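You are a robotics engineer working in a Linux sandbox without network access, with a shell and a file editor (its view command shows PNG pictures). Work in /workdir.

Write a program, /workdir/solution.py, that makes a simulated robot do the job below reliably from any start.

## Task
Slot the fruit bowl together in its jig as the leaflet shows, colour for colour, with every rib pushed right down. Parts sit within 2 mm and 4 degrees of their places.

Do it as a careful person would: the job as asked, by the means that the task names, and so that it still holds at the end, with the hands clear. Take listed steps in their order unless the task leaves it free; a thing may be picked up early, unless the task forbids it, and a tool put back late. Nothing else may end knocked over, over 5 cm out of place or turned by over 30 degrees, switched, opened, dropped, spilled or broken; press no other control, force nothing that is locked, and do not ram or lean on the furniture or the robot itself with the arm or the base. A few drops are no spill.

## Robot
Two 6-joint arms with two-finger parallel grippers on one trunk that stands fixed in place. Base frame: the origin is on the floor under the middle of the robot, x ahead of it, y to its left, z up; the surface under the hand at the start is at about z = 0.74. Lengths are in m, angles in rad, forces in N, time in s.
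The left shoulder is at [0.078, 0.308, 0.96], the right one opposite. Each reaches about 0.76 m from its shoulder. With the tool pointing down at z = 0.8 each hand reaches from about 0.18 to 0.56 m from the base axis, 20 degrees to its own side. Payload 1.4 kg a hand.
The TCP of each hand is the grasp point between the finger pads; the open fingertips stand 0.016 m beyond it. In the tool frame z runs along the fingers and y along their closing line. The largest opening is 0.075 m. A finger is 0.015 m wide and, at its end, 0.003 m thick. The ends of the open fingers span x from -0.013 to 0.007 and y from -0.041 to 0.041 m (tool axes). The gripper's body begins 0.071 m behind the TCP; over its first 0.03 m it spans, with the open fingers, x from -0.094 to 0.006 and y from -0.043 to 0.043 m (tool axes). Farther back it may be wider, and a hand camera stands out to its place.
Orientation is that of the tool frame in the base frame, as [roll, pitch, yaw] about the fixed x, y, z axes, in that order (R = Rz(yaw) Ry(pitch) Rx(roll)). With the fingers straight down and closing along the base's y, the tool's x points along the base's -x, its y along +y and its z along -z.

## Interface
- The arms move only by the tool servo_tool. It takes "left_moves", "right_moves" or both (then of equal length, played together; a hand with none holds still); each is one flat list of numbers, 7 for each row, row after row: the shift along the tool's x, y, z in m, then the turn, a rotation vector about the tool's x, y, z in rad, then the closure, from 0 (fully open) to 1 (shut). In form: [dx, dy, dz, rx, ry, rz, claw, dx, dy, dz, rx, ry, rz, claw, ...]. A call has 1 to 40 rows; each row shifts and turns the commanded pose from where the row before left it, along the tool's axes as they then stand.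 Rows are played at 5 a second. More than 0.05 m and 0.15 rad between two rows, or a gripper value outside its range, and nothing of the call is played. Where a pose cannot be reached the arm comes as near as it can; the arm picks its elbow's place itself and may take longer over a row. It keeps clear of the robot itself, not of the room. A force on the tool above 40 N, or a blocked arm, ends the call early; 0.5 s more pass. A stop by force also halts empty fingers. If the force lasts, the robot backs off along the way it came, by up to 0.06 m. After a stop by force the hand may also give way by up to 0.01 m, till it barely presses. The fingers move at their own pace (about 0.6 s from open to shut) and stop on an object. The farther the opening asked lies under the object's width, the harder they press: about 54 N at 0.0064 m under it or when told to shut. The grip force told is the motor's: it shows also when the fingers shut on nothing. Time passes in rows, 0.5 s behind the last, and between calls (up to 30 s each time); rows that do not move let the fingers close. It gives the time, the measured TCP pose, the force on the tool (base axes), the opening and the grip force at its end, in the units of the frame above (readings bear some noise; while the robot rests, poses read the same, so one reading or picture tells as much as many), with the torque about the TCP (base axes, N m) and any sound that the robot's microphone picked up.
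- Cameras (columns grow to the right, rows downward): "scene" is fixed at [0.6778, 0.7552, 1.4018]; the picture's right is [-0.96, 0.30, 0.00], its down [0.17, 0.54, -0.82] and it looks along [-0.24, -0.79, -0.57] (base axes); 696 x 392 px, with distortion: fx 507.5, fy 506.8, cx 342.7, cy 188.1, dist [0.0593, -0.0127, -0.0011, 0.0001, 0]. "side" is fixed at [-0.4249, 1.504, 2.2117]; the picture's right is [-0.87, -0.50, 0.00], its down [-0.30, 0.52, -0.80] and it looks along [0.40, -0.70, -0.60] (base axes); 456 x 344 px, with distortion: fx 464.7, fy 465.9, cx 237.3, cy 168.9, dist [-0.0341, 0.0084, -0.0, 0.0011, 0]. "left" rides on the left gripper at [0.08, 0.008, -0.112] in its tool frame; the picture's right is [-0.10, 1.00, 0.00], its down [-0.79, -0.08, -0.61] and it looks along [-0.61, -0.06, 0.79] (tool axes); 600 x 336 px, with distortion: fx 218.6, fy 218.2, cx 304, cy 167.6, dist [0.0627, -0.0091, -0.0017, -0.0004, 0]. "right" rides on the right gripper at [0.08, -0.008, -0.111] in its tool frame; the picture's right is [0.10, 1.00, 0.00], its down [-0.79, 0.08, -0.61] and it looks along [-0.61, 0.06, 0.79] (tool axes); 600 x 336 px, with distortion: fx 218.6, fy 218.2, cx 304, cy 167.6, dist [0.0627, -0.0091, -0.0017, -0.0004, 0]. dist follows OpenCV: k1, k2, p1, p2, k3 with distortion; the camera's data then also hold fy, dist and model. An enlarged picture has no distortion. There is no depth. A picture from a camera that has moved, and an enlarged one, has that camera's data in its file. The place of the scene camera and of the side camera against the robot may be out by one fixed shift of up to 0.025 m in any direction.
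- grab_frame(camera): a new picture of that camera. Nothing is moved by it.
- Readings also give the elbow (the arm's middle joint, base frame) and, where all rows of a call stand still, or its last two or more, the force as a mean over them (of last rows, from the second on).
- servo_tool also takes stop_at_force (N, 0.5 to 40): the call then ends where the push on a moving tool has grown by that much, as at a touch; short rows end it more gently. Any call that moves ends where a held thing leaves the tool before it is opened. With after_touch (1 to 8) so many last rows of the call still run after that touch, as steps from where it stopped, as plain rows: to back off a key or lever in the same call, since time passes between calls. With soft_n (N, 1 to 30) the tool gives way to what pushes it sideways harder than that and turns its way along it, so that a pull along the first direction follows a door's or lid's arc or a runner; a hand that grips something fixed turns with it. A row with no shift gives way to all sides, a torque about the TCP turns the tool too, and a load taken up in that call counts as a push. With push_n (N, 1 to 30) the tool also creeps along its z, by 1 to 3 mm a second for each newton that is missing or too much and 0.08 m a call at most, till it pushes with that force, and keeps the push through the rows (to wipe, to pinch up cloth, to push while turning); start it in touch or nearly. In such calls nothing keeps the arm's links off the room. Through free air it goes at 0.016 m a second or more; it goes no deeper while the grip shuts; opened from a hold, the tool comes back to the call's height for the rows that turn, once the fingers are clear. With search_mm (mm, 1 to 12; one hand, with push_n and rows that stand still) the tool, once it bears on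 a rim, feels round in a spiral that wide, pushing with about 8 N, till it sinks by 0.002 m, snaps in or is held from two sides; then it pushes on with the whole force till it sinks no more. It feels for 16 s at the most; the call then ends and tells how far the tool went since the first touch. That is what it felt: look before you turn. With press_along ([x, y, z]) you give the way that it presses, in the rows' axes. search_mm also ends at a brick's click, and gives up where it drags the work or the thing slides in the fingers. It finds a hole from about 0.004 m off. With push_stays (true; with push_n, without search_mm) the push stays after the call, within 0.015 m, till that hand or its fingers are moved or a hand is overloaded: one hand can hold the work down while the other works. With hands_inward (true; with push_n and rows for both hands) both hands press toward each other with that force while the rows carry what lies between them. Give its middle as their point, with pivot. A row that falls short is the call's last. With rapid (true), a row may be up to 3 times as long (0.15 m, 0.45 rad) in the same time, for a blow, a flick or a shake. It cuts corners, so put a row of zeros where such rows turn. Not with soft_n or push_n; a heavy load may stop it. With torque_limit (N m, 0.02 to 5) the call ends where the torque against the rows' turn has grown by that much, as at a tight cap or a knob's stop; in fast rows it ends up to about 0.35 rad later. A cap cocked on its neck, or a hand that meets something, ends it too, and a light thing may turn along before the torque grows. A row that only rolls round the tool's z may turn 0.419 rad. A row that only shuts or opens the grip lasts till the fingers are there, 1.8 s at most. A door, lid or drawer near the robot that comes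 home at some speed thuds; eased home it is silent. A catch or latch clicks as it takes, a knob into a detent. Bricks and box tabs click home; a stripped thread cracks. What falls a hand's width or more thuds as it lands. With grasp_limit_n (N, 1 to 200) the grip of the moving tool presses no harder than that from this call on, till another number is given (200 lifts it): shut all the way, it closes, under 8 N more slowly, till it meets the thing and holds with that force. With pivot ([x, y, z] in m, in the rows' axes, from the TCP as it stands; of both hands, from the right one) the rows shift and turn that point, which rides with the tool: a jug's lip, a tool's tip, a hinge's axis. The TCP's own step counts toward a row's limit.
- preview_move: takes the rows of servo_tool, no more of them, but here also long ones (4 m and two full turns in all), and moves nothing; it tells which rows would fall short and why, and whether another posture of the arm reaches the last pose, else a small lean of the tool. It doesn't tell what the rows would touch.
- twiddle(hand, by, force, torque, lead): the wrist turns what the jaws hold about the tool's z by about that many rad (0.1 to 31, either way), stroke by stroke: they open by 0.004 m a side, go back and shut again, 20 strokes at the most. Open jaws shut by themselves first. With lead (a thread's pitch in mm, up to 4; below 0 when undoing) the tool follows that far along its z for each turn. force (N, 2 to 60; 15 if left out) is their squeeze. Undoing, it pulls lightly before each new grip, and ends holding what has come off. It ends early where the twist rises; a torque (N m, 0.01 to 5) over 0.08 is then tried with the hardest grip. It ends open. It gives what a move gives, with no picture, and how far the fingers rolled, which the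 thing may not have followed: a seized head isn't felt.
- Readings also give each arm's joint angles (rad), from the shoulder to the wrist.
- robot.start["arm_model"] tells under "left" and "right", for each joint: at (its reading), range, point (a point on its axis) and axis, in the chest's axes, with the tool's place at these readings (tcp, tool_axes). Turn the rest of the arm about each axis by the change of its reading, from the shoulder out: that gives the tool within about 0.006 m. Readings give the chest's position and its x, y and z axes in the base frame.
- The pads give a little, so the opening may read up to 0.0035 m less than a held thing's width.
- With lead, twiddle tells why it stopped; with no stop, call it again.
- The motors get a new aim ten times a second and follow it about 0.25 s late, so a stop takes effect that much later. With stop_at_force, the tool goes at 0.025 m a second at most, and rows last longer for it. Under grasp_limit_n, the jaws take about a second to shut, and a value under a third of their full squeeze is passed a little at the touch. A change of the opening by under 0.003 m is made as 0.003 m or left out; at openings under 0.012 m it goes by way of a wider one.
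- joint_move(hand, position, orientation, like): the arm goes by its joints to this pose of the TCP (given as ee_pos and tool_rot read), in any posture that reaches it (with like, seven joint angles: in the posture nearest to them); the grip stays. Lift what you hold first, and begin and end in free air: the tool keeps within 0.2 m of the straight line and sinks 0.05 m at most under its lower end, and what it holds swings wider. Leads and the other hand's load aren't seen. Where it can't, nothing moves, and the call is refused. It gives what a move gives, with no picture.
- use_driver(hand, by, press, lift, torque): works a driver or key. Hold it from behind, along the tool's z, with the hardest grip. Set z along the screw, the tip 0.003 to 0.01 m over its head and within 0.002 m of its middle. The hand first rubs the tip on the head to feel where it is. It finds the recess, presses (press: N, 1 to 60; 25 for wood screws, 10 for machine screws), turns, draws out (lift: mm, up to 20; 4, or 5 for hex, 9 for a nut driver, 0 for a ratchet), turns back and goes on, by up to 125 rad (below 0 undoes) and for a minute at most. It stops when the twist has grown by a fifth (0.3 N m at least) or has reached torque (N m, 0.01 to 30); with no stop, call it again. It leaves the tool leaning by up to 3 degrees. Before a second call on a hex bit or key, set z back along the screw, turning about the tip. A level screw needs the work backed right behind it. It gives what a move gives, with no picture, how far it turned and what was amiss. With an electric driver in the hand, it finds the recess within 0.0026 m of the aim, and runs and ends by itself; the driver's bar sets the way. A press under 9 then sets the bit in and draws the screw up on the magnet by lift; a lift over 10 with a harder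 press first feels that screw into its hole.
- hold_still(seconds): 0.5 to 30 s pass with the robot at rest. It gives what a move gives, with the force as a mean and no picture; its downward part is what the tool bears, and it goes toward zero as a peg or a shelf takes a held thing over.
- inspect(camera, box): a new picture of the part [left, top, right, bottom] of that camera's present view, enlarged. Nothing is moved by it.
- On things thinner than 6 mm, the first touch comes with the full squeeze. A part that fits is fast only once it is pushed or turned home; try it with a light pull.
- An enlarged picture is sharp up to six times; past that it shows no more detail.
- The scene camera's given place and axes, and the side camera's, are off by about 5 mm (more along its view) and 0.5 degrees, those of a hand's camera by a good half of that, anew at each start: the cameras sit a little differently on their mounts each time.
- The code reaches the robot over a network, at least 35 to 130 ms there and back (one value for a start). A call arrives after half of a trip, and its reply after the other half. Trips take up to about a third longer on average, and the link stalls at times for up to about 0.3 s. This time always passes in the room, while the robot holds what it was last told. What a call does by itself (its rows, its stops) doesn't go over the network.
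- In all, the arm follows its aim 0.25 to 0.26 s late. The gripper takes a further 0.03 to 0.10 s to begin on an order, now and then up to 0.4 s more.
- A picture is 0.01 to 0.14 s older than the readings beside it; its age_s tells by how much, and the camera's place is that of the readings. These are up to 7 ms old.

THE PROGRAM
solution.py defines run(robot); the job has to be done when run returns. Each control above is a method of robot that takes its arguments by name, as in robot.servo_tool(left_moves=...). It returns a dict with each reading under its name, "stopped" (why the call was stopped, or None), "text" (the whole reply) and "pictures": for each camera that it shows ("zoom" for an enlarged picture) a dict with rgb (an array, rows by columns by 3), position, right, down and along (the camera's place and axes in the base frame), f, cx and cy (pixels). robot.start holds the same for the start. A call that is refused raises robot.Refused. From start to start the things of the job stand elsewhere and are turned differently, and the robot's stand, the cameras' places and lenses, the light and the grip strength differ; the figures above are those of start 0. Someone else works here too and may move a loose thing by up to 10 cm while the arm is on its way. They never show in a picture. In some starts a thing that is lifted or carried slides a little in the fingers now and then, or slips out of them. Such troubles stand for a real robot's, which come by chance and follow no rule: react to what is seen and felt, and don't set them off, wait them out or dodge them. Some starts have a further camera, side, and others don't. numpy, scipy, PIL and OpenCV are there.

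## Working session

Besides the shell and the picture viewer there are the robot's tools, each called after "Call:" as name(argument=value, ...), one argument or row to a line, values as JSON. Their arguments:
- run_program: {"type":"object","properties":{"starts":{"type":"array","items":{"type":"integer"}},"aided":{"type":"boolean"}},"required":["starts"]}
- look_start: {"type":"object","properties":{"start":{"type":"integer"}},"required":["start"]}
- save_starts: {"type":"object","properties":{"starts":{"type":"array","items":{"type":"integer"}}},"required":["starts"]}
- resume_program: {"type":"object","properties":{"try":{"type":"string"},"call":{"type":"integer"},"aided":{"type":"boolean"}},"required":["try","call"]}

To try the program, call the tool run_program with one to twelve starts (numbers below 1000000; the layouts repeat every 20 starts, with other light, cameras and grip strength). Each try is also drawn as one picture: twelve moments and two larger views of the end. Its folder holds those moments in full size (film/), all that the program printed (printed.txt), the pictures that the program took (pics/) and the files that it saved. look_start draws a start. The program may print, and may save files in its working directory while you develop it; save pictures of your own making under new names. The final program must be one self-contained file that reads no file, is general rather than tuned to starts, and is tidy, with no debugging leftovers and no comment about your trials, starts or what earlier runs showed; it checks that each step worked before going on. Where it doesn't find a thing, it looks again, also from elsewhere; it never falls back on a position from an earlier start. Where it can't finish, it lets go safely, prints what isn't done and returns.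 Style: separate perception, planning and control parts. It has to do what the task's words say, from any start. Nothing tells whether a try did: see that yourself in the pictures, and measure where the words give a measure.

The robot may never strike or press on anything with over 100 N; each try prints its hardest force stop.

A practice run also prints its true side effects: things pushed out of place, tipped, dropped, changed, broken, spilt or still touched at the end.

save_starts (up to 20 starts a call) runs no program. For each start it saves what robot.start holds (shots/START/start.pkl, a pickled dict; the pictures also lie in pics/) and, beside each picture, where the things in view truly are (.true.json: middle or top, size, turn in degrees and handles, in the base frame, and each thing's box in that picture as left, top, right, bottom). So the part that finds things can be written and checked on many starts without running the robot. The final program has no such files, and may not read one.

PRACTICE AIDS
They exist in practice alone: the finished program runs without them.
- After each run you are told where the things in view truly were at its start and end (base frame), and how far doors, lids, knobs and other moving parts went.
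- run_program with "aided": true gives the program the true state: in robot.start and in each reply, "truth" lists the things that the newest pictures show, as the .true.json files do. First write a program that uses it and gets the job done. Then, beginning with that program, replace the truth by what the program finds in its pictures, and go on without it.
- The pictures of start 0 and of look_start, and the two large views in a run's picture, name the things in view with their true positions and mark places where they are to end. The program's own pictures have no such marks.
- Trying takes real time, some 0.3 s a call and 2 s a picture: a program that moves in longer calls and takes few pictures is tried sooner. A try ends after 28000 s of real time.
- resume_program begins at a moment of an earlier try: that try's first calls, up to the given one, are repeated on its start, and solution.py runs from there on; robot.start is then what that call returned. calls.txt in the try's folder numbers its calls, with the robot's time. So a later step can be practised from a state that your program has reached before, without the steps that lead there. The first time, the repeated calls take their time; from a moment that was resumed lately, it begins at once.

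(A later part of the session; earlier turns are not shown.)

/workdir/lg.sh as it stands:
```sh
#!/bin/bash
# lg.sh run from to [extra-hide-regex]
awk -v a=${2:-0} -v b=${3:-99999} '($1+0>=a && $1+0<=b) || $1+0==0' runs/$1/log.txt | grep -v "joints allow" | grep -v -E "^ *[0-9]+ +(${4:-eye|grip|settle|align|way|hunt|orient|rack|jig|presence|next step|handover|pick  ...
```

Call:
run_program(
  starts=[120,126,121,127,131,133],
)

```text
start 120: the program ran to its end; ended at 288 s after 314 calls; force stops 0; side effects: none; picture: runs/020_start120/film.png
truly, at the start (base frame, m): long maple rib middle [0.558, 0.203, 0.785], turned -6.0 degrees; long padauk rib middle [0.568, 0.298, 0.785], turned -6.0 degrees; long walnut rib middle [0.551, 0.139, 0.785], turned -6.0 degrees; long walnut rib middle [0.561, 0.235, 0.785], turned -6.0 degrees; long padauk rib middle [0.555, 0.171, 0.785], turned -6.0 degrees; long maple rib middle [0.565, 0.267, 0.785], turned -6.0 degrees; short maple rib middle [0.499, -0.356, 0.785], turned -6.0 degrees; short oak rib middle [0.509, -0.26, 0.784], turned -6.0 degrees; short padauk rib middle [0.493, -0.42, 0.784], turned -6.0 degrees; short walnut rib middle [0.506, -0.292, 0.784], turned -6.0 degrees; short padauk rib middle [0.513, -0.229, 0.784], turned -6.0 degrees; short oak rib middle [0.496, -0.388, 0.784], turned -6.0 degrees; short maple rib middle [0.503, -0.324, 0.785], turned -6.0 degrees
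truly, at the end (base frame, m): long maple rib middle [0.558, 0.203, 0.785], turned -6.0 degrees; long padauk rib middle [0.568, 0.298, 0.785], turned -6.0 degrees; long walnut rib middle [0.551, 0.139, 0.785], turned -6.0 degrees; long walnut rib middle [0.447, -0.039, 0.772], turned -96.0 degrees; long padauk rib middle [0.555, 0.171, 0.785], turned -6.0 degrees; long maple rib middle [0.565, 0.267, 0.785], turned -6.0 degrees; short maple rib middle [0.499, -0.356, 0.785], turned -6.0 degrees; short oak rib middle [0.509, -0.26, 0.784], turned -6.0 degrees; short padauk rib middle [0.493, -0.42, 0.784], turned -6.0 degrees; short walnut rib middle [0.506, -0.292, 0.784], turned -6.0 degrees; short padauk rib middle [0.513, -0.229, 0.784], turned -6.0 degrees; short oak rib middle [0.496, -0.388, 0.784], turned -6.0 degrees; short maple rib middle [0.503, -0.324, 0.785], turned -6.0 degrees
Trying again: the long walnut rib slipped out of the right hand.
Trying again: the right hand has no free way.
Trying again: the right hand has no free way.
Trying again: the left hand has no free way.
Trying again: the left hand has no free way.
Trying again: the left hand has no free way.
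Trying again: the left hand has no free way.
Trying again: the right hand has no free way.
Trying again: the right hand has no free way.
Trying again: the right hand has no free way.
Trying again: the right hand has no free way.
Trying again: the left hand has no free way.
The bowl is not finished: the long walnut rib could not be fitted. 0 of its 13 ribs are set in.

start 126: the program ran to its end; ended at 97 s after 55 calls; force stops 0; side effects: bowl long is still touched; picture: runs/020_start126/film.png
truly, at the start (base frame, m): long maple rib middle [0.558, 0.103, 0.785], turned -6.0 degrees; long padauk rib middle [0.568, 0.198, 0.785], turned -6.0 degrees; long walnut rib middle [0.551, 0.039, 0.785], turned -6.0 degrees; long walnut rib middle [0.561, 0.135, 0.785], turned -6.0 degrees; long padauk rib middle [0.555, 0.071, 0.785], turned -6.0 degrees; long maple rib middle [0.565, 0.167, 0.785], turned -6.0 degrees; short maple rib middle [0.499, -0.456, 0.785], turned -6.0 degrees; short oak rib middle [0.509, -0.36, 0.784], turned -6.0 degrees; short padauk rib middle [0.493, -0.52, 0.784], turned -6.0 degrees; short walnut rib middle [0.506, -0.392, 0.784], turned -6.0 degrees; short padauk rib middle [0.513, -0.329, 0.784], turned -6.0 degrees; short oak rib middle [0.496, -0.488, 0.784], turned -6.0 degrees; short maple rib middle [0.503, -0.424, 0.785], turned -6.0 degrees; bow tie middle [0.384, 0.761, 0.748], turned -84.0 degrees
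truly, at the end (base frame, m): long maple rib middle [0.558, 0.103, 0.785], turned -6.0 degrees; long padauk rib middle [0.568, 0.198, 0.785], turned -6.0 degrees; long walnut rib middle [0.512, -0.142, 0.829], turned 84.0 degrees; long walnut rib middle [0.561, 0.135, 0.785], turned -6.0 degrees; long padauk rib middle [0.555, 0.071, 0.785], turned -6.0 degrees; long maple rib middle [0.565, 0.167, 0.785], turned -6.0 degrees; short maple rib middle [0.499, -0.456, 0.785], turned -6.0 degrees; short oak rib middle [0.509, -0.36, 0.784], turned -6.0 degrees; short padauk rib middle [0.493, -0.52, 0.784], turned -6.0 degrees; short walnut rib middle [0.506, -0.392, 0.784], turned -6.0 degrees; short padauk rib middle [0.513, -0.329, 0.784], turned -6.0 degrees; short oak rib middle [0.496, -0.488, 0.784], turned -6.0 degrees; short maple rib middle [0.503, -0.424, 0.785], turned -6.0 degrees; bowl leaflet middle [0.792, -0.188, 0.873], turned -96.0 degrees
^^^^
  File "solution.py", line 2037, in fit_rib
    self.bring(rib, seat)
    ~~~~~~~~~~^^^^^^^^^^^
  File "solution.py", line 1972, in bring
    return self.set_in(arm, *details)
           ~~~~~~~~~~~^^^^^^^^^^^^^^^
  File "solution.py", line 1934, in set_in
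    for attempt in range(begun, 4):
                   ~~~~~^^^^^^^^^^
TypeError: 'numpy.bool' object cannot be interpreted as an integer

start 121: the program ran to its end; ended at 83 s after 52 calls; force stops 0; side effects: bowl long is still touched; picture: runs/020_start121/film.png
truly, at the start (base frame, m): long maple rib middle [0.558, 0.153, 0.785], turned -6.0 degrees; long padauk rib middle [0.568, 0.248, 0.785], turned -6.0 degrees; long walnut rib middle [0.551, 0.089, 0.785], turned -6.0 degrees; long walnut rib middle [0.561, 0.185, 0.785], turned -6.0 degrees; long padauk rib middle [0.555, 0.121, 0.785], turned -6.0 degrees; long maple rib middle [0.565, 0.217, 0.785], turned -6.0 degrees; short maple rib middle [0.499, -0.406, 0.785], turned -6.0 degrees; short oak rib middle [0.509, -0.31, 0.784], turned -6.0 degrees; short padauk rib middle [0.493, -0.47, 0.784], turned -6.0 degrees; short walnut rib middle [0.506, -0.342, 0.784], turned -6.0 degrees; short padauk rib middle [0.513, -0.279, 0.784], turned -6.0 degrees; short oak rib middle [0.496, -0.438, 0.784], turned -6.0 degrees; short maple rib middle [0.503, -0.374, 0.785], turned -6.0 degrees
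truly, at the end (base frame, m): long maple rib middle [0.558, 0.153, 0.785], turned -6.0 degrees; long padauk rib middle [0.568, 0.248, 0.785], turned -6.0 degrees; long walnut rib middle [0.508, -0.089, 0.826], turned -96.0 degrees; long walnut rib middle [0.561, 0.185, 0.785], turned -6.0 degrees; long padauk rib middle [0.555, 0.121, 0.785], turned -6.0 degrees; long maple rib middle [0.565, 0.217, 0.785], turned -6.0 degrees; short maple rib middle [0.499, -0.406, 0.785], turned -6.0 degrees; short oak rib middle [0.509, -0.31, 0.784], turned -6.0 degrees; short padauk rib middle [0.493, -0.47, 0.784], turned -6.0 degrees; short walnut rib middle [0.506, -0.342, 0.784], turned -6.0 degrees; short padauk rib middle [0.513, -0.279, 0.784], turned -6.0 degrees; short oak rib middle [0.496, -0.438, 0.784], turned -6.0 degrees; short maple rib middle [0.503, -0.374, 0.785], turned -6.0 degrees; bowl leaflet middle [0.783, -0.152, 0.873], turned -95.0 degrees
^^^^
  File "solution.py", line 2037, in fit_rib
    self.bring(rib, seat)
    ~~~~~~~~~~^^^^^^^^^^^
  File "solution.py", line 1972, in bring
    return self.set_in(arm, *details)
           ~~~~~~~~~~~^^^^^^^^^^^^^^^
  File "solution.py", line 1934, in set_in
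    for attempt in range(begun, 4):
                   ~~~~~^^^^^^^^^^
TypeError: 'numpy.bool' object cannot be interpreted as an integer

start 127: the program ran to its end; ended at 211 s after 117 calls; force stops 0; side effects: bowl long is still touched; picture: runs/020_start127/film.png
truly, at the start (base frame, m): long maple rib middle [0.558, 0.203, 0.785], turned -6.0 degrees; long padauk rib middle [0.568, 0.298, 0.785], turned -6.0 degrees; long walnut rib middle [0.551, 0.139, 0.785], turned -6.0 degrees; long walnut rib middle [0.561, 0.235, 0.785], turned -6.0 degrees; long padauk rib middle [0.555, 0.171, 0.785], turned -6.0 degrees; long maple rib middle [0.565, 0.267, 0.785], turned -6.0 degrees; short maple rib middle [0.499, -0.356, 0.785], turned -6.0 degrees; short oak rib middle [0.509, -0.26, 0.784], turned -6.0 degrees; short padauk rib middle [0.493, -0.42, 0.784], turned -6.0 degrees; short walnut rib middle [0.506, -0.292, 0.784], turned -6.0 degrees; short padauk rib middle [0.513, -0.229, 0.784], turned -6.0 degrees; short oak rib middle [0.496, -0.388, 0.784], turned -6.0 degrees; short maple rib middle [0.503, -0.324, 0.785], turned -6.0 degrees
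truly, at the end (base frame, m): long maple rib middle [0.558, 0.203, 0.785], turned -6.0 degrees; long padauk rib middle [0.568, 0.298, 0.785], turned -6.0 degrees; long walnut rib middle [0.551, 0.144, 0.785], turned -6.0 degrees; long walnut rib middle [0.511, -0.041, 0.824], turned -96.0 degrees; long padauk rib middle [0.555, 0.171, 0.785], turned -6.0 degrees; long maple rib middle [0.565, 0.267, 0.785], turned -6.0 degrees; short maple rib middle [0.499, -0.356, 0.785], turned -6.0 degrees; short oak rib middle [0.509, -0.26, 0.784], turned -6.0 degrees; short padauk rib middle [0.493, -0.42, 0.784], turned -6.0 degrees; short walnut rib middle [0.506, -0.292, 0.784], turned -6.0 degrees; short padauk rib middle [0.513, -0.229, 0.784], turned -6.0 degrees; short oak rib middle [0.496, -0.388, 0.784], turned -6.0 degrees; short maple rib middle [0.503, -0.324, 0.785], turned -6.0 degrees; bowl leaflet middle [0.772, -0.092, 0.873], turned -96.0 degrees
Trying again: the long walnut rib slipped out of the left hand.
Trying again: the long walnut rib slid in the left hand.
^^^^
  File "solution.py", line 2037, in fit_rib
    self.bring(rib, seat)
    ~~~~~~~~~~^^^^^^^^^^^
  File "solution.py", line 1972, in bring
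    return self.set_in(arm, *details)
           ~~~~~~~~~~~^^^^^^^^^^^^^^^
  File "solution.py", line 1934, in set_in
    for attempt in range(begun, 4):
                   ~~~~~^^^^^^^^^^
TypeError: 'numpy.bool' object cannot be interpreted as an integer

start 131: the program ran to its end; ended at 210 s after 107 calls; force stops 0; side effects: bowl long is still touched; picture: runs/020_start131/film.png
truly, at the start (base frame, m): long maple rib middle [0.558, 0.103, 0.785], turned -6.0 degrees; long padauk rib middle [0.568, 0.198, 0.785], turned -6.0 degrees; long walnut rib middle [0.551, 0.039, 0.785], turned -6.0 degrees; long walnut rib middle [0.561, 0.135, 0.785], turned -6.0 degrees; long padauk rib middle [0.555, 0.071, 0.785], turned -6.0 degrees; long maple rib middle [0.565, 0.167, 0.785], turned -6.0 degrees; short maple rib middle [0.499, -0.456, 0.785], turned -6.0 degrees; short oak rib middle [0.509, -0.36, 0.784], turned -6.0 degrees; short padauk rib middle [0.493, -0.52, 0.784], turned -6.0 degrees; short walnut rib middle [0.506, -0.392, 0.784], turned -6.0 degrees; short padauk rib middle [0.513, -0.329, 0.784], turned -6.0 degrees; short oak rib middle [0.496, -0.488, 0.784], turned -6.0 degrees; short maple rib middle [0.503, -0.424, 0.785], turned -6.0 degrees; bow tie middle [0.384, 0.761, 0.748], turned -84.0 degrees
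truly, at the end (base frame, m): long maple rib middle [0.558, 0.103, 0.785], turned -6.0 degrees; long padauk rib middle [0.568, 0.198, 0.785], turned -6.0 degrees; long walnut rib middle [0.515, -0.144, 0.829], turned 84.0 degrees; long walnut rib middle [0.561, 0.135, 0.785], turned -6.0 degrees; long padauk rib middle [0.555, 0.071, 0.785], turned -6.0 degrees; long maple rib middle [0.565, 0.167, 0.785], turned -6.0 degrees; short maple rib middle [0.499, -0.456, 0.785], turned -6.0 degrees; short oak rib middle [0.509, -0.36, 0.784], turned -6.0 degrees; short padauk rib middle [0.493, -0.52, 0.784], turned -6.0 degrees; short walnut rib middle [0.506, -0.392, 0.784], turned -6.0 degrees; short padauk rib middle [0.513, -0.329, 0.784], turned -6.0 degrees; short oak rib middle [0.496, -0.488, 0.784], turned -6.0 degrees; short maple rib middle [0.503, -0.424, 0.785], turned -6.0 degrees; bowl leaflet middle [0.774, -0.221, 0.873], turned -96.0 degrees
Trying again: the long walnut rib slipped out of the right hand.
^^^^
  File "solution.py", line 2037, in fit_rib
    self.bring(rib, seat)
    ~~~~~~~~~~^^^^^^^^^^^
  File "solution.py", line 1972, in bring
    return self.set_in(arm, *details)
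           ~~~~~~~~~~~^^^^^^^^^^^^^^^
  File "solution.py", line 1934, in set_in
    for attempt in range(begun, 4):
                   ~~~~~^^^^^^^^^^
TypeError: 'numpy.bool' object cannot be interpreted as an integer

start 133: the program ran to its end; ended at 247 s after 153 calls; force stops 0; side effects: bowl long is still touched; picture: runs/020_start133/film.png
truly, at the start (base frame, m): long maple rib middle [0.558, 0.153, 0.785], turned -6.0 degrees; long padauk rib middle [0.568, 0.248, 0.785], turned -6.0 degrees; long walnut rib middle [0.551, 0.089, 0.785], turned -6.0 degrees; long walnut rib middle [0.561, 0.185, 0.785], turned -6.0 degrees; long padauk rib middle [0.555, 0.121, 0.785], turned -6.0 degrees; long maple rib middle [0.565, 0.217, 0.785], turned -6.0 degrees; short maple rib middle [0.499, -0.406, 0.785], turned -6.0 degrees; short oak rib middle [0.509, -0.31, 0.784], turned -6.0 degrees; short padauk rib middle [0.493, -0.47, 0.784], turned -6.0 degrees; short walnut rib middle [0.506, -0.342, 0.784], turned -6.0 degrees; short padauk rib middle [0.513, -0.279, 0.784], turned -6.0 degrees; short oak rib middle [0.496, -0.438, 0.784], turned -6.0 degrees; short maple rib middle [0.503, -0.374, 0.785], turned -6.0 degrees
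truly, at the end (base frame, m): long maple rib middle [0.558, 0.153, 0.785], turned -6.0 degrees; long padauk rib middle [0.568, 0.248, 0.785], turned -6.0 degrees; long walnut rib middle [0.514, -0.093, 0.828], turned -96.0 degrees; long walnut rib middle [0.561, 0.185, 0.785], turned -6.0 degrees; long padauk rib middle [0.555, 0.121, 0.785], turned -6.0 degrees; long maple rib middle [0.565, 0.217, 0.785], turned -6.0 degrees; short maple rib middle [0.499, -0.406, 0.785], turned -6.0 degrees; short oak rib middle [0.509, -0.31, 0.784], turned -6.0 degrees; short padauk rib middle [0.493, -0.47, 0.784], turned -6.0 degrees; short walnut rib middle [0.506, -0.342, 0.784], turned -6.0 degrees; short padauk rib middle [0.513, -0.279, 0.784], turned -6.0 degrees; short oak rib middle [0.496, -0.438, 0.784], turned -6.0 degrees; short maple rib middle [0.503, -0.374, 0.785], turned -6.0 degrees; bowl leaflet middle [0.783, -0.194, 0.873], turned -94.0 degrees
Trying again: the long walnut rib slipped out of the left hand.
^^^^
  File "solution.py", line 2037, in fit_rib
    self.bring(rib, seat)
    ~~~~~~~~~~^^^^^^^^^^^
  File "solution.py", line 1972, in bring
    return self.set_in(arm, *details)
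           ~~~~~~~~~~~^^^^^^^^^^^^^^^
  File "solution.py", line 1934, in set_in
    for attempt in range(begun, 4):
                   ~~~~~^^^^^^^^^^
TypeError: 'numpy.bool' object cannot be interpreted as an integer
```

```bash
cd /workdir && sed -i 's/for attempt in range(begun, 4):/for attempt in range(int(begun), 4):/' src/h_job.py && ./lg.sh 020_start120 50 135 'eye|grip|settle|align|hunt|orient|rack|jig|presence|next step|handover|find' 330 | awk '!s[substr($0,5,150)]++' | head -22; ./lg.sh 020_start127 0 135 'eye|settle|align|way|orient|rack|jig|presence|next step|handover|find' | tail -22 | head -12
```

```text
 52 way right 1.0 0.944 False
 64 grasp right [-0.9 0.2 -1.0 0.0 0.2 -0.1] width 6 6
 66 way left 1.0 0.965 False
 68 SET IN lean 0.0 [ 44.8 94.2 120.8 71.8 122.6 -103.6]
 68 way right 1.24 0.821 False
 70 INJECT DROP long walnut rib [491.6 -46.7 808.5]
 74 TROUBLE the long walnut rib slipped out of the right hand
 75 way right 1.5 0.837 False
 77 way left 1.5 0.951 False
 81 way left 1.5 0.943 False
 84 way left 1.5 0.942 False
 87 way left 1.5 0.946 False
 89 way right 1.5 0.95 False
 93 way right 1.5 0.942 False
 99 way right 1.5 0.953 False
 101 way left 1.5 0.944 False
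 104 way left 1.5 0.945 False
 106 way right 1.5 0.951 False
 109 FOUND long walnut rib 0.72 [-49.4 -2.9 23.1] [ 90.0 -0.0 -96.1]
 109 pick costs [ 8.4 12.4 13.1 14.9]
 109 PICK long walnut rib right [-8.5 0.0 10.6] [0.26, 0.0, -0.97] 24 14.999999999999998
 110 way right 0.93 0.846 False
 117 Traceback (most recent call last):
 File "solution.py", line 2153, in run
 else: _run(r)
 ~~~~^^^
 File "solution.py", line 2073, in run
 job.assemble()
 ~~~~~~~~~~~~^^
 File "solution.py", line 2052, in assemble
 self.fit_rib(pattern, self.scene.jig.pose @ seat)
 ~~~~~~~~~~~~^^^^^^^^^^^^^^^^^^^^^^^^^^^^^^^^^^^^^
 File "solution.py", line 2037, in fit_rib
 self.bring(rib, seat)
```

```bash
cd /workdir && sed -i 's/ || \$1+0==0//' lg.sh; ./lg.sh 020_start120 109 140 'eye|grip|settle|align|hunt|orient|rack|jig|presence|next step|handover|find' 400 | awk '!s[substr($0,5,150)]++' | head -12;  ./lg.sh 020_start127 70 117 'eye|settle|align|way|orient|rack|jig|next step|handover|find' | head -14
```

```text
 109 FOUND long walnut rib 0.72 [-49.4 -2.9 23.1] [ 90.0 -0.0 -96.1]
 109 pick costs [ 8.4 12.4 13.1 14.9]
 109 PICK long walnut rib right [-8.5 0.0 10.6] [0.26, 0.0, -0.97] 24 14.999999999999998
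 110 way right 0.93 0.846 False
 111 PREVIEW right hand would fall short: row 35, 36 (row 35: the arm would meet the robot's body; short by 0.009 m and 0.0 rad; no clear posture reaches the last pose from here; it does with the tool turned by [-0.052, 0.0, -0.262] rad about the base axes)
 111 way right 1.0 0.866 False
 112 PREVIEW right hand would fall short: row 35, 36 (row 35: the arm would meet the robot's body; short by 0.01 m and 0.0 rad; no clear posture reaches the last pose from here; it does with the tool turned by [-0.052, 0.0, -0.262] rad about the base axes)
 112 way right 1.0 0.886 False
 113 PREVIEW right hand would fall short: row 35, 36 (row 35: the arm would meet the robot's body; short by 0.011 m and 0.0 rad; no clear posture reaches the last pose from here; it does with the tool turned by [-0.052, 0.0, -0.262] rad about the base axes)
 113 way right 1.0 0.906 False
 114 way right 1.0 0.926 False
 115 way right 1.0 0.946 False
 86 FOUND long walnut rib 0.72 [-39.9 43.5 22.9] [-71.6 0.5 -66.0]
 86 pick costs [11.9 20.9 33.0 33.4]
 86 PICK long walnut rib left [-25.5 0.0 17.3] [0.57, 0.0, -0.82] 36 45.0
 92 presence 0.78 [171.8 209.3] [-0.1 -0.1 -0.0 -0.1 0.0 0.1]
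 102 grasp left [ 1.7 -0.0 0.6 0.3 0.4 -0.2] width 6 6
 103 SET IN lean 0.0 [ 50.3 111.1 91.0 82.7 101.7 -110.0]
 109 hunt [23.8 78.8 78.4 76.2] [ 3.8 0.4 9.3 -0.1 -7.3 0.1]
 109 slid [ 3.6 0.9 10.1 0.1 -10.6 0.1]
 109 grip [-0.0 0.0 -0.1 0.1 -0.0 0.0] sup [0.58, 0.84] doubt [0.4 0.3 0.2 0.3 0.1 0.2]
 109 TROUBLE the long walnut rib slid in the left hand
 111 SET IN lean 4.0 [ 56.9 111.7 88.1 85.9 122.5 -108.1]
 117 grip [-0.1 -0.1 -0.0 0.1 -0.0 -0.2] sup [0.6, 0.82] doubt [0.6 0.2 0.2 0.3 0.1 0.1]
 117 Traceback (most recent call last):
 117 real time 291 robot 235 pics 29
```

```bash
cd /workdir && wc -l src/*.py && cat build.py devtail.py exp/drop.py && ls runs | tail -20
```

```text
   131 src/a_head.py
   166 src/b_kit.py
   268 src/c_fit.py
   209 src/d_search.py
   145 src/e_chain.py
   207 src/e_scene.py
   417 src/f_plan.py
   144 src/g_control.py
   391 src/h_job.py
  2078 total
import glob,sys,re,os
src=''.join(open(f).read() for f in sorted(glob.glob('/workdir/src/*.py')))
if 'final' in sys.argv:
    src=''.join(l for l in src.splitlines(True) if not re.match(r'\s*(note|keep)\(',l))
else:
    src+=open('/workdir/devtail.py').read()+'\n'.join(open(a).read() if os.path.exists(a) else a for a in sys.argv[1:])+'\n'
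compile(src,'solution.py','exec')
open('/workdir/solution.py','w').write(src)

# ---- development only ----
import pickle as _pk, time as _time, traceback as _tb, json as _js
np.set_printoptions(precision=1,suppress=True,linewidth=220,floatmode='fixed')
U6=sigma(1,1)
_LOG=[];_N=dict(call=0,pics=0,t0=_time.time(),wait=0.0)
RESUME=None
def note(*a):
    with open('log.txt','a') as f: print('%4d'%_N['call'],*[np.round(x,2).tolist() if isinstance(x,np.ndarray) and x.size and np.abs(x).max()<1.01 and len(x)<6 else x for x in a],file=f)
def _overlay(view,m,sc):
    im=np.clip(view.rgb,0,255).astype(np.uint8)[:,:,::-1].copy()
    for p,s in zip(np.round(m.pixels).astype(int),sc): im[p[1],p[0]]=(0,255,0) if s>0.4 else (255,0,255)
    return im
def _state(job):
    A=job.hands
    return dict(call=_N['call'],eyes={m.side:m.eye.pose for m in A},q={m.side:m.q for m in A},aim={m.side:m.aim for m in A},play={m.side:m.calibration.play for m in A},
            state={m.side:m.calibration.state.copy() for m in A},cov={m.side:m.calibration.covariance.astype(np.float32) for m in A},lag={m.side:m.lag.copy() for m in A},
            opening={m.side:m.opening for m in A},held={m.side:job.ribs.index(m.rib) if m.rib else None for m in A},
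            ribs=[(r.pattern.name,r.pose) for r in job.ribs],lost=[r.lost for r in job.ribs],width={m.side:m.width for m in A},jig=job.jig.pose if job.jig else None,racks={k:r.pose for k,r in job.racks.items()},seated={job.ribs.index(r):s for r,s in job.seats.items()})
def keep(tag,*a):
    if tag=='play':
        arm,r=a;_LOG.append(dict(tag=tag,call=_N['call'],side=arm.side,q=arm.q,aim=arm.aim,angles=arm.angles,F=r[arm.side+'_ft_force'],tq=r[arm.side+'_wrist_torque'],w=arm.width,opening=arm.opening,t=r['t']))
    if tag in('before','after','mark'): _LOG.append(dict(_state(a[0]),tag=tag))
    if tag=='stills':
        _pk.dump((_state(a[0]),a[0].ribs.index(a[2]),[dict(rgb=np.clip(v.rgb.round(),0,255).astype(np.uint8),valid=np.packbits(v.valid),eye=v.eye.pose,focal=v.focal,centre=v.centre,zoom=v.zoom) for v in a[1]],_N.get('truth')),open('stills%04d.pkl'%_N['call'],'wb'))
    if tag=='after':
        fit=a[2];ims=[_overlay(m.view,m,s) for m,s in zip(fit.marks,fit.scores)]
        ims=[cv2.copyMakeBorder(i,0,max(j.shape[0] for j in ims)-i.shape[0],0,0,0) for i in ims]
        if ims: cv2.imwrite('look%04d.jpg'%_N['call'],np.hstack(ims),[cv2.IMWRITE_JPEG_QUALITY,85])
class _Robot:
    def __init__(s,r): s._r=r;s.start=r.start;s.Refused=r.Refused
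    def __getattr__(s,n):
        def f(**k):
            t=_time.time();r=getattr(s._r,n)(**k);_N['wait']+=_time.time()-t;_N['call']+=1;_N['pics']+=n in('grab_frame','inspect')
            if r.get('truth'): _N['truth']=r['truth']
            if n=='preview_move' and 'fall short' in r['text']: note('PREVIEW',r['text'][:300])
            if r.get('stopped'): note('STOPPED',r['stopped'])
            if n=='servo_tool':
                extra=[l for l in r['text'].split('\n') if not l.startswith(('t:','left_','right_','chest','left joints allow','right joints allow'))]
                if extra: note('TEXT',extra)
            return r
        return f
def _restore(robot,folder,call):
    start,log=_pk.load(open(folder+'/log.pkl','rb'))
    start=dict(start,pictures={})
    for c in ('left','right','scene'):
        p=_js.load(open(f'{folder}/pics/000_{c}.json')) if 'pictures0' not in start else start['pictures0'][c]
        start['pictures'][c]=dict(p,rgb=np.zeros((336,600,3),np.uint8))
    class F:
        Refused=robot.Refused
        def joint_move(s,**k): return start
    f=F();f.start=start;job=Job(f);job.robot=robot;robot.start=start
    e=[e for e in log if e['tag']!='play' and e['call']<=call][-1]
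    PN={p.name:p for p in PATTERNS}
    S=job.scene;R=e['racks'] if isinstance(e['racks'],dict) else dict(zip(KINDS,e['racks']))
    S.jig=Body(jig_solids(),e['jig']);S.racks={k:Body(rack_solids(6 if k=='long' else 7),p) for k,p in R.items()};S.ribs=[Rib(PN[n],p) for n,p in e['ribs']]
    S.seats={S.ribs[k]:s for k,s in e.get('seated',{}).items()}
    for r,l in zip(S.ribs,e.get('lost',[])): r.lost=l
    for m in job.arms:
        s=m.side;m.width=e['width'][s];m.robot=robot;c=m.calibration
        m.q=c.q=e['q'][s];m.aim=e['aim'][s];c.play=e['play'][s];c.state=e['state'][s].copy();m.opening=e['opening'][s]
        c.covariance=e['cov'][s].astype(float) if 'cov' in e else c.covariance*0.01
        if 'lag' in e: m.lag=e['lag'][s].copy()
        if e['held'][s] is not None: m.rib=S.ribs[e['held'][s]];m.grip=inv(e['eyes'][s])@m.rib.pose
        for p in log:
            if p['tag']=='play' and p['side']==s and e['call']<p['call']<=call: m.q,m.aim,m.opening,m.width=p['q'],p['aim'],p['opening'],p['w'];m.update()
        m.update()
    _N['call']=call
    return job
_run=run
def run(robot):
    r=_Robot(robot)
    try:
        if RESUME: experiment(_restore(r,*RESUME))
        else: _run(r)
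    except Exception: note(_tb.format_exc());print(_tb.format_exc()[-400:])
    note('real time',round(_time.time()-_N['t0']),'robot',round(_N['wait']),'pics',_N['pics'])
    st={k:v for k,v in r.start.items() if k!='pictures'};st['pictures0']={c:{k:v for k,v in p.items() if k!='rgb'} for c,p in r.start['pictures'].items()}
    _pk.dump((st,_LOG),open('log.pkl','wb'))
# development: lets go of ribs on purpose while they are carried
_DROP=dict(p=0.6,seen=set(),rng=None,due=None)
_follow=Arm.follow
def _drop_follow(self,postures,speed=25,free=True):
    D=_DROP
    if D['rng'] is None: D['rng']=np.random.default_rng(int(abs(self.robot.start['left_ee_pos'][0])*1e6+abs(self.robot.start['right_ft_force'][0])*1e3))
    rng=D['rng']
    if self.rib and id(self.rib) not in D['seen']:
        D['seen'].add(id(self.rib));D['due']=(id(self.rib),rng.integers(1,3)) if rng.random()<D['p'] else None
    if self.rib and D['due'] and D['due'][0]==id(self.rib) and speed==25:
        left=D['due'][1]-1;D['due']=(D['due'][0],left)
        if left==0 or rng.random()<0.6:
            D['due']=None
            _follow(self,postures[:max(1,int(len(postures)*rng.uniform(0.05,1.0)))],speed,free)
            note('INJECT DROP',self.rib.pattern.name,self.rib.pose[:3,3]/MM)
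            for claw in (0.8,0.8,1.0): self.robot.servo_tool(**{f'{self.side}_moves':[0,0,0,0,0,0,claw]*2})
            self.play([self.aim]*2)
            note('rib stayed')
    return _follow(self,postures,speed,free)
Arm.follow=_drop_follow
015_start106
015_start107
015_start109
015_start111
015_start112
015_start113
015_start114
015_start115
015_start117
016_start117
017_start117
018_start117
019_start120
019_start126
020_start120
020_start121
020_start126
020_start127
020_start131
020_start133
```

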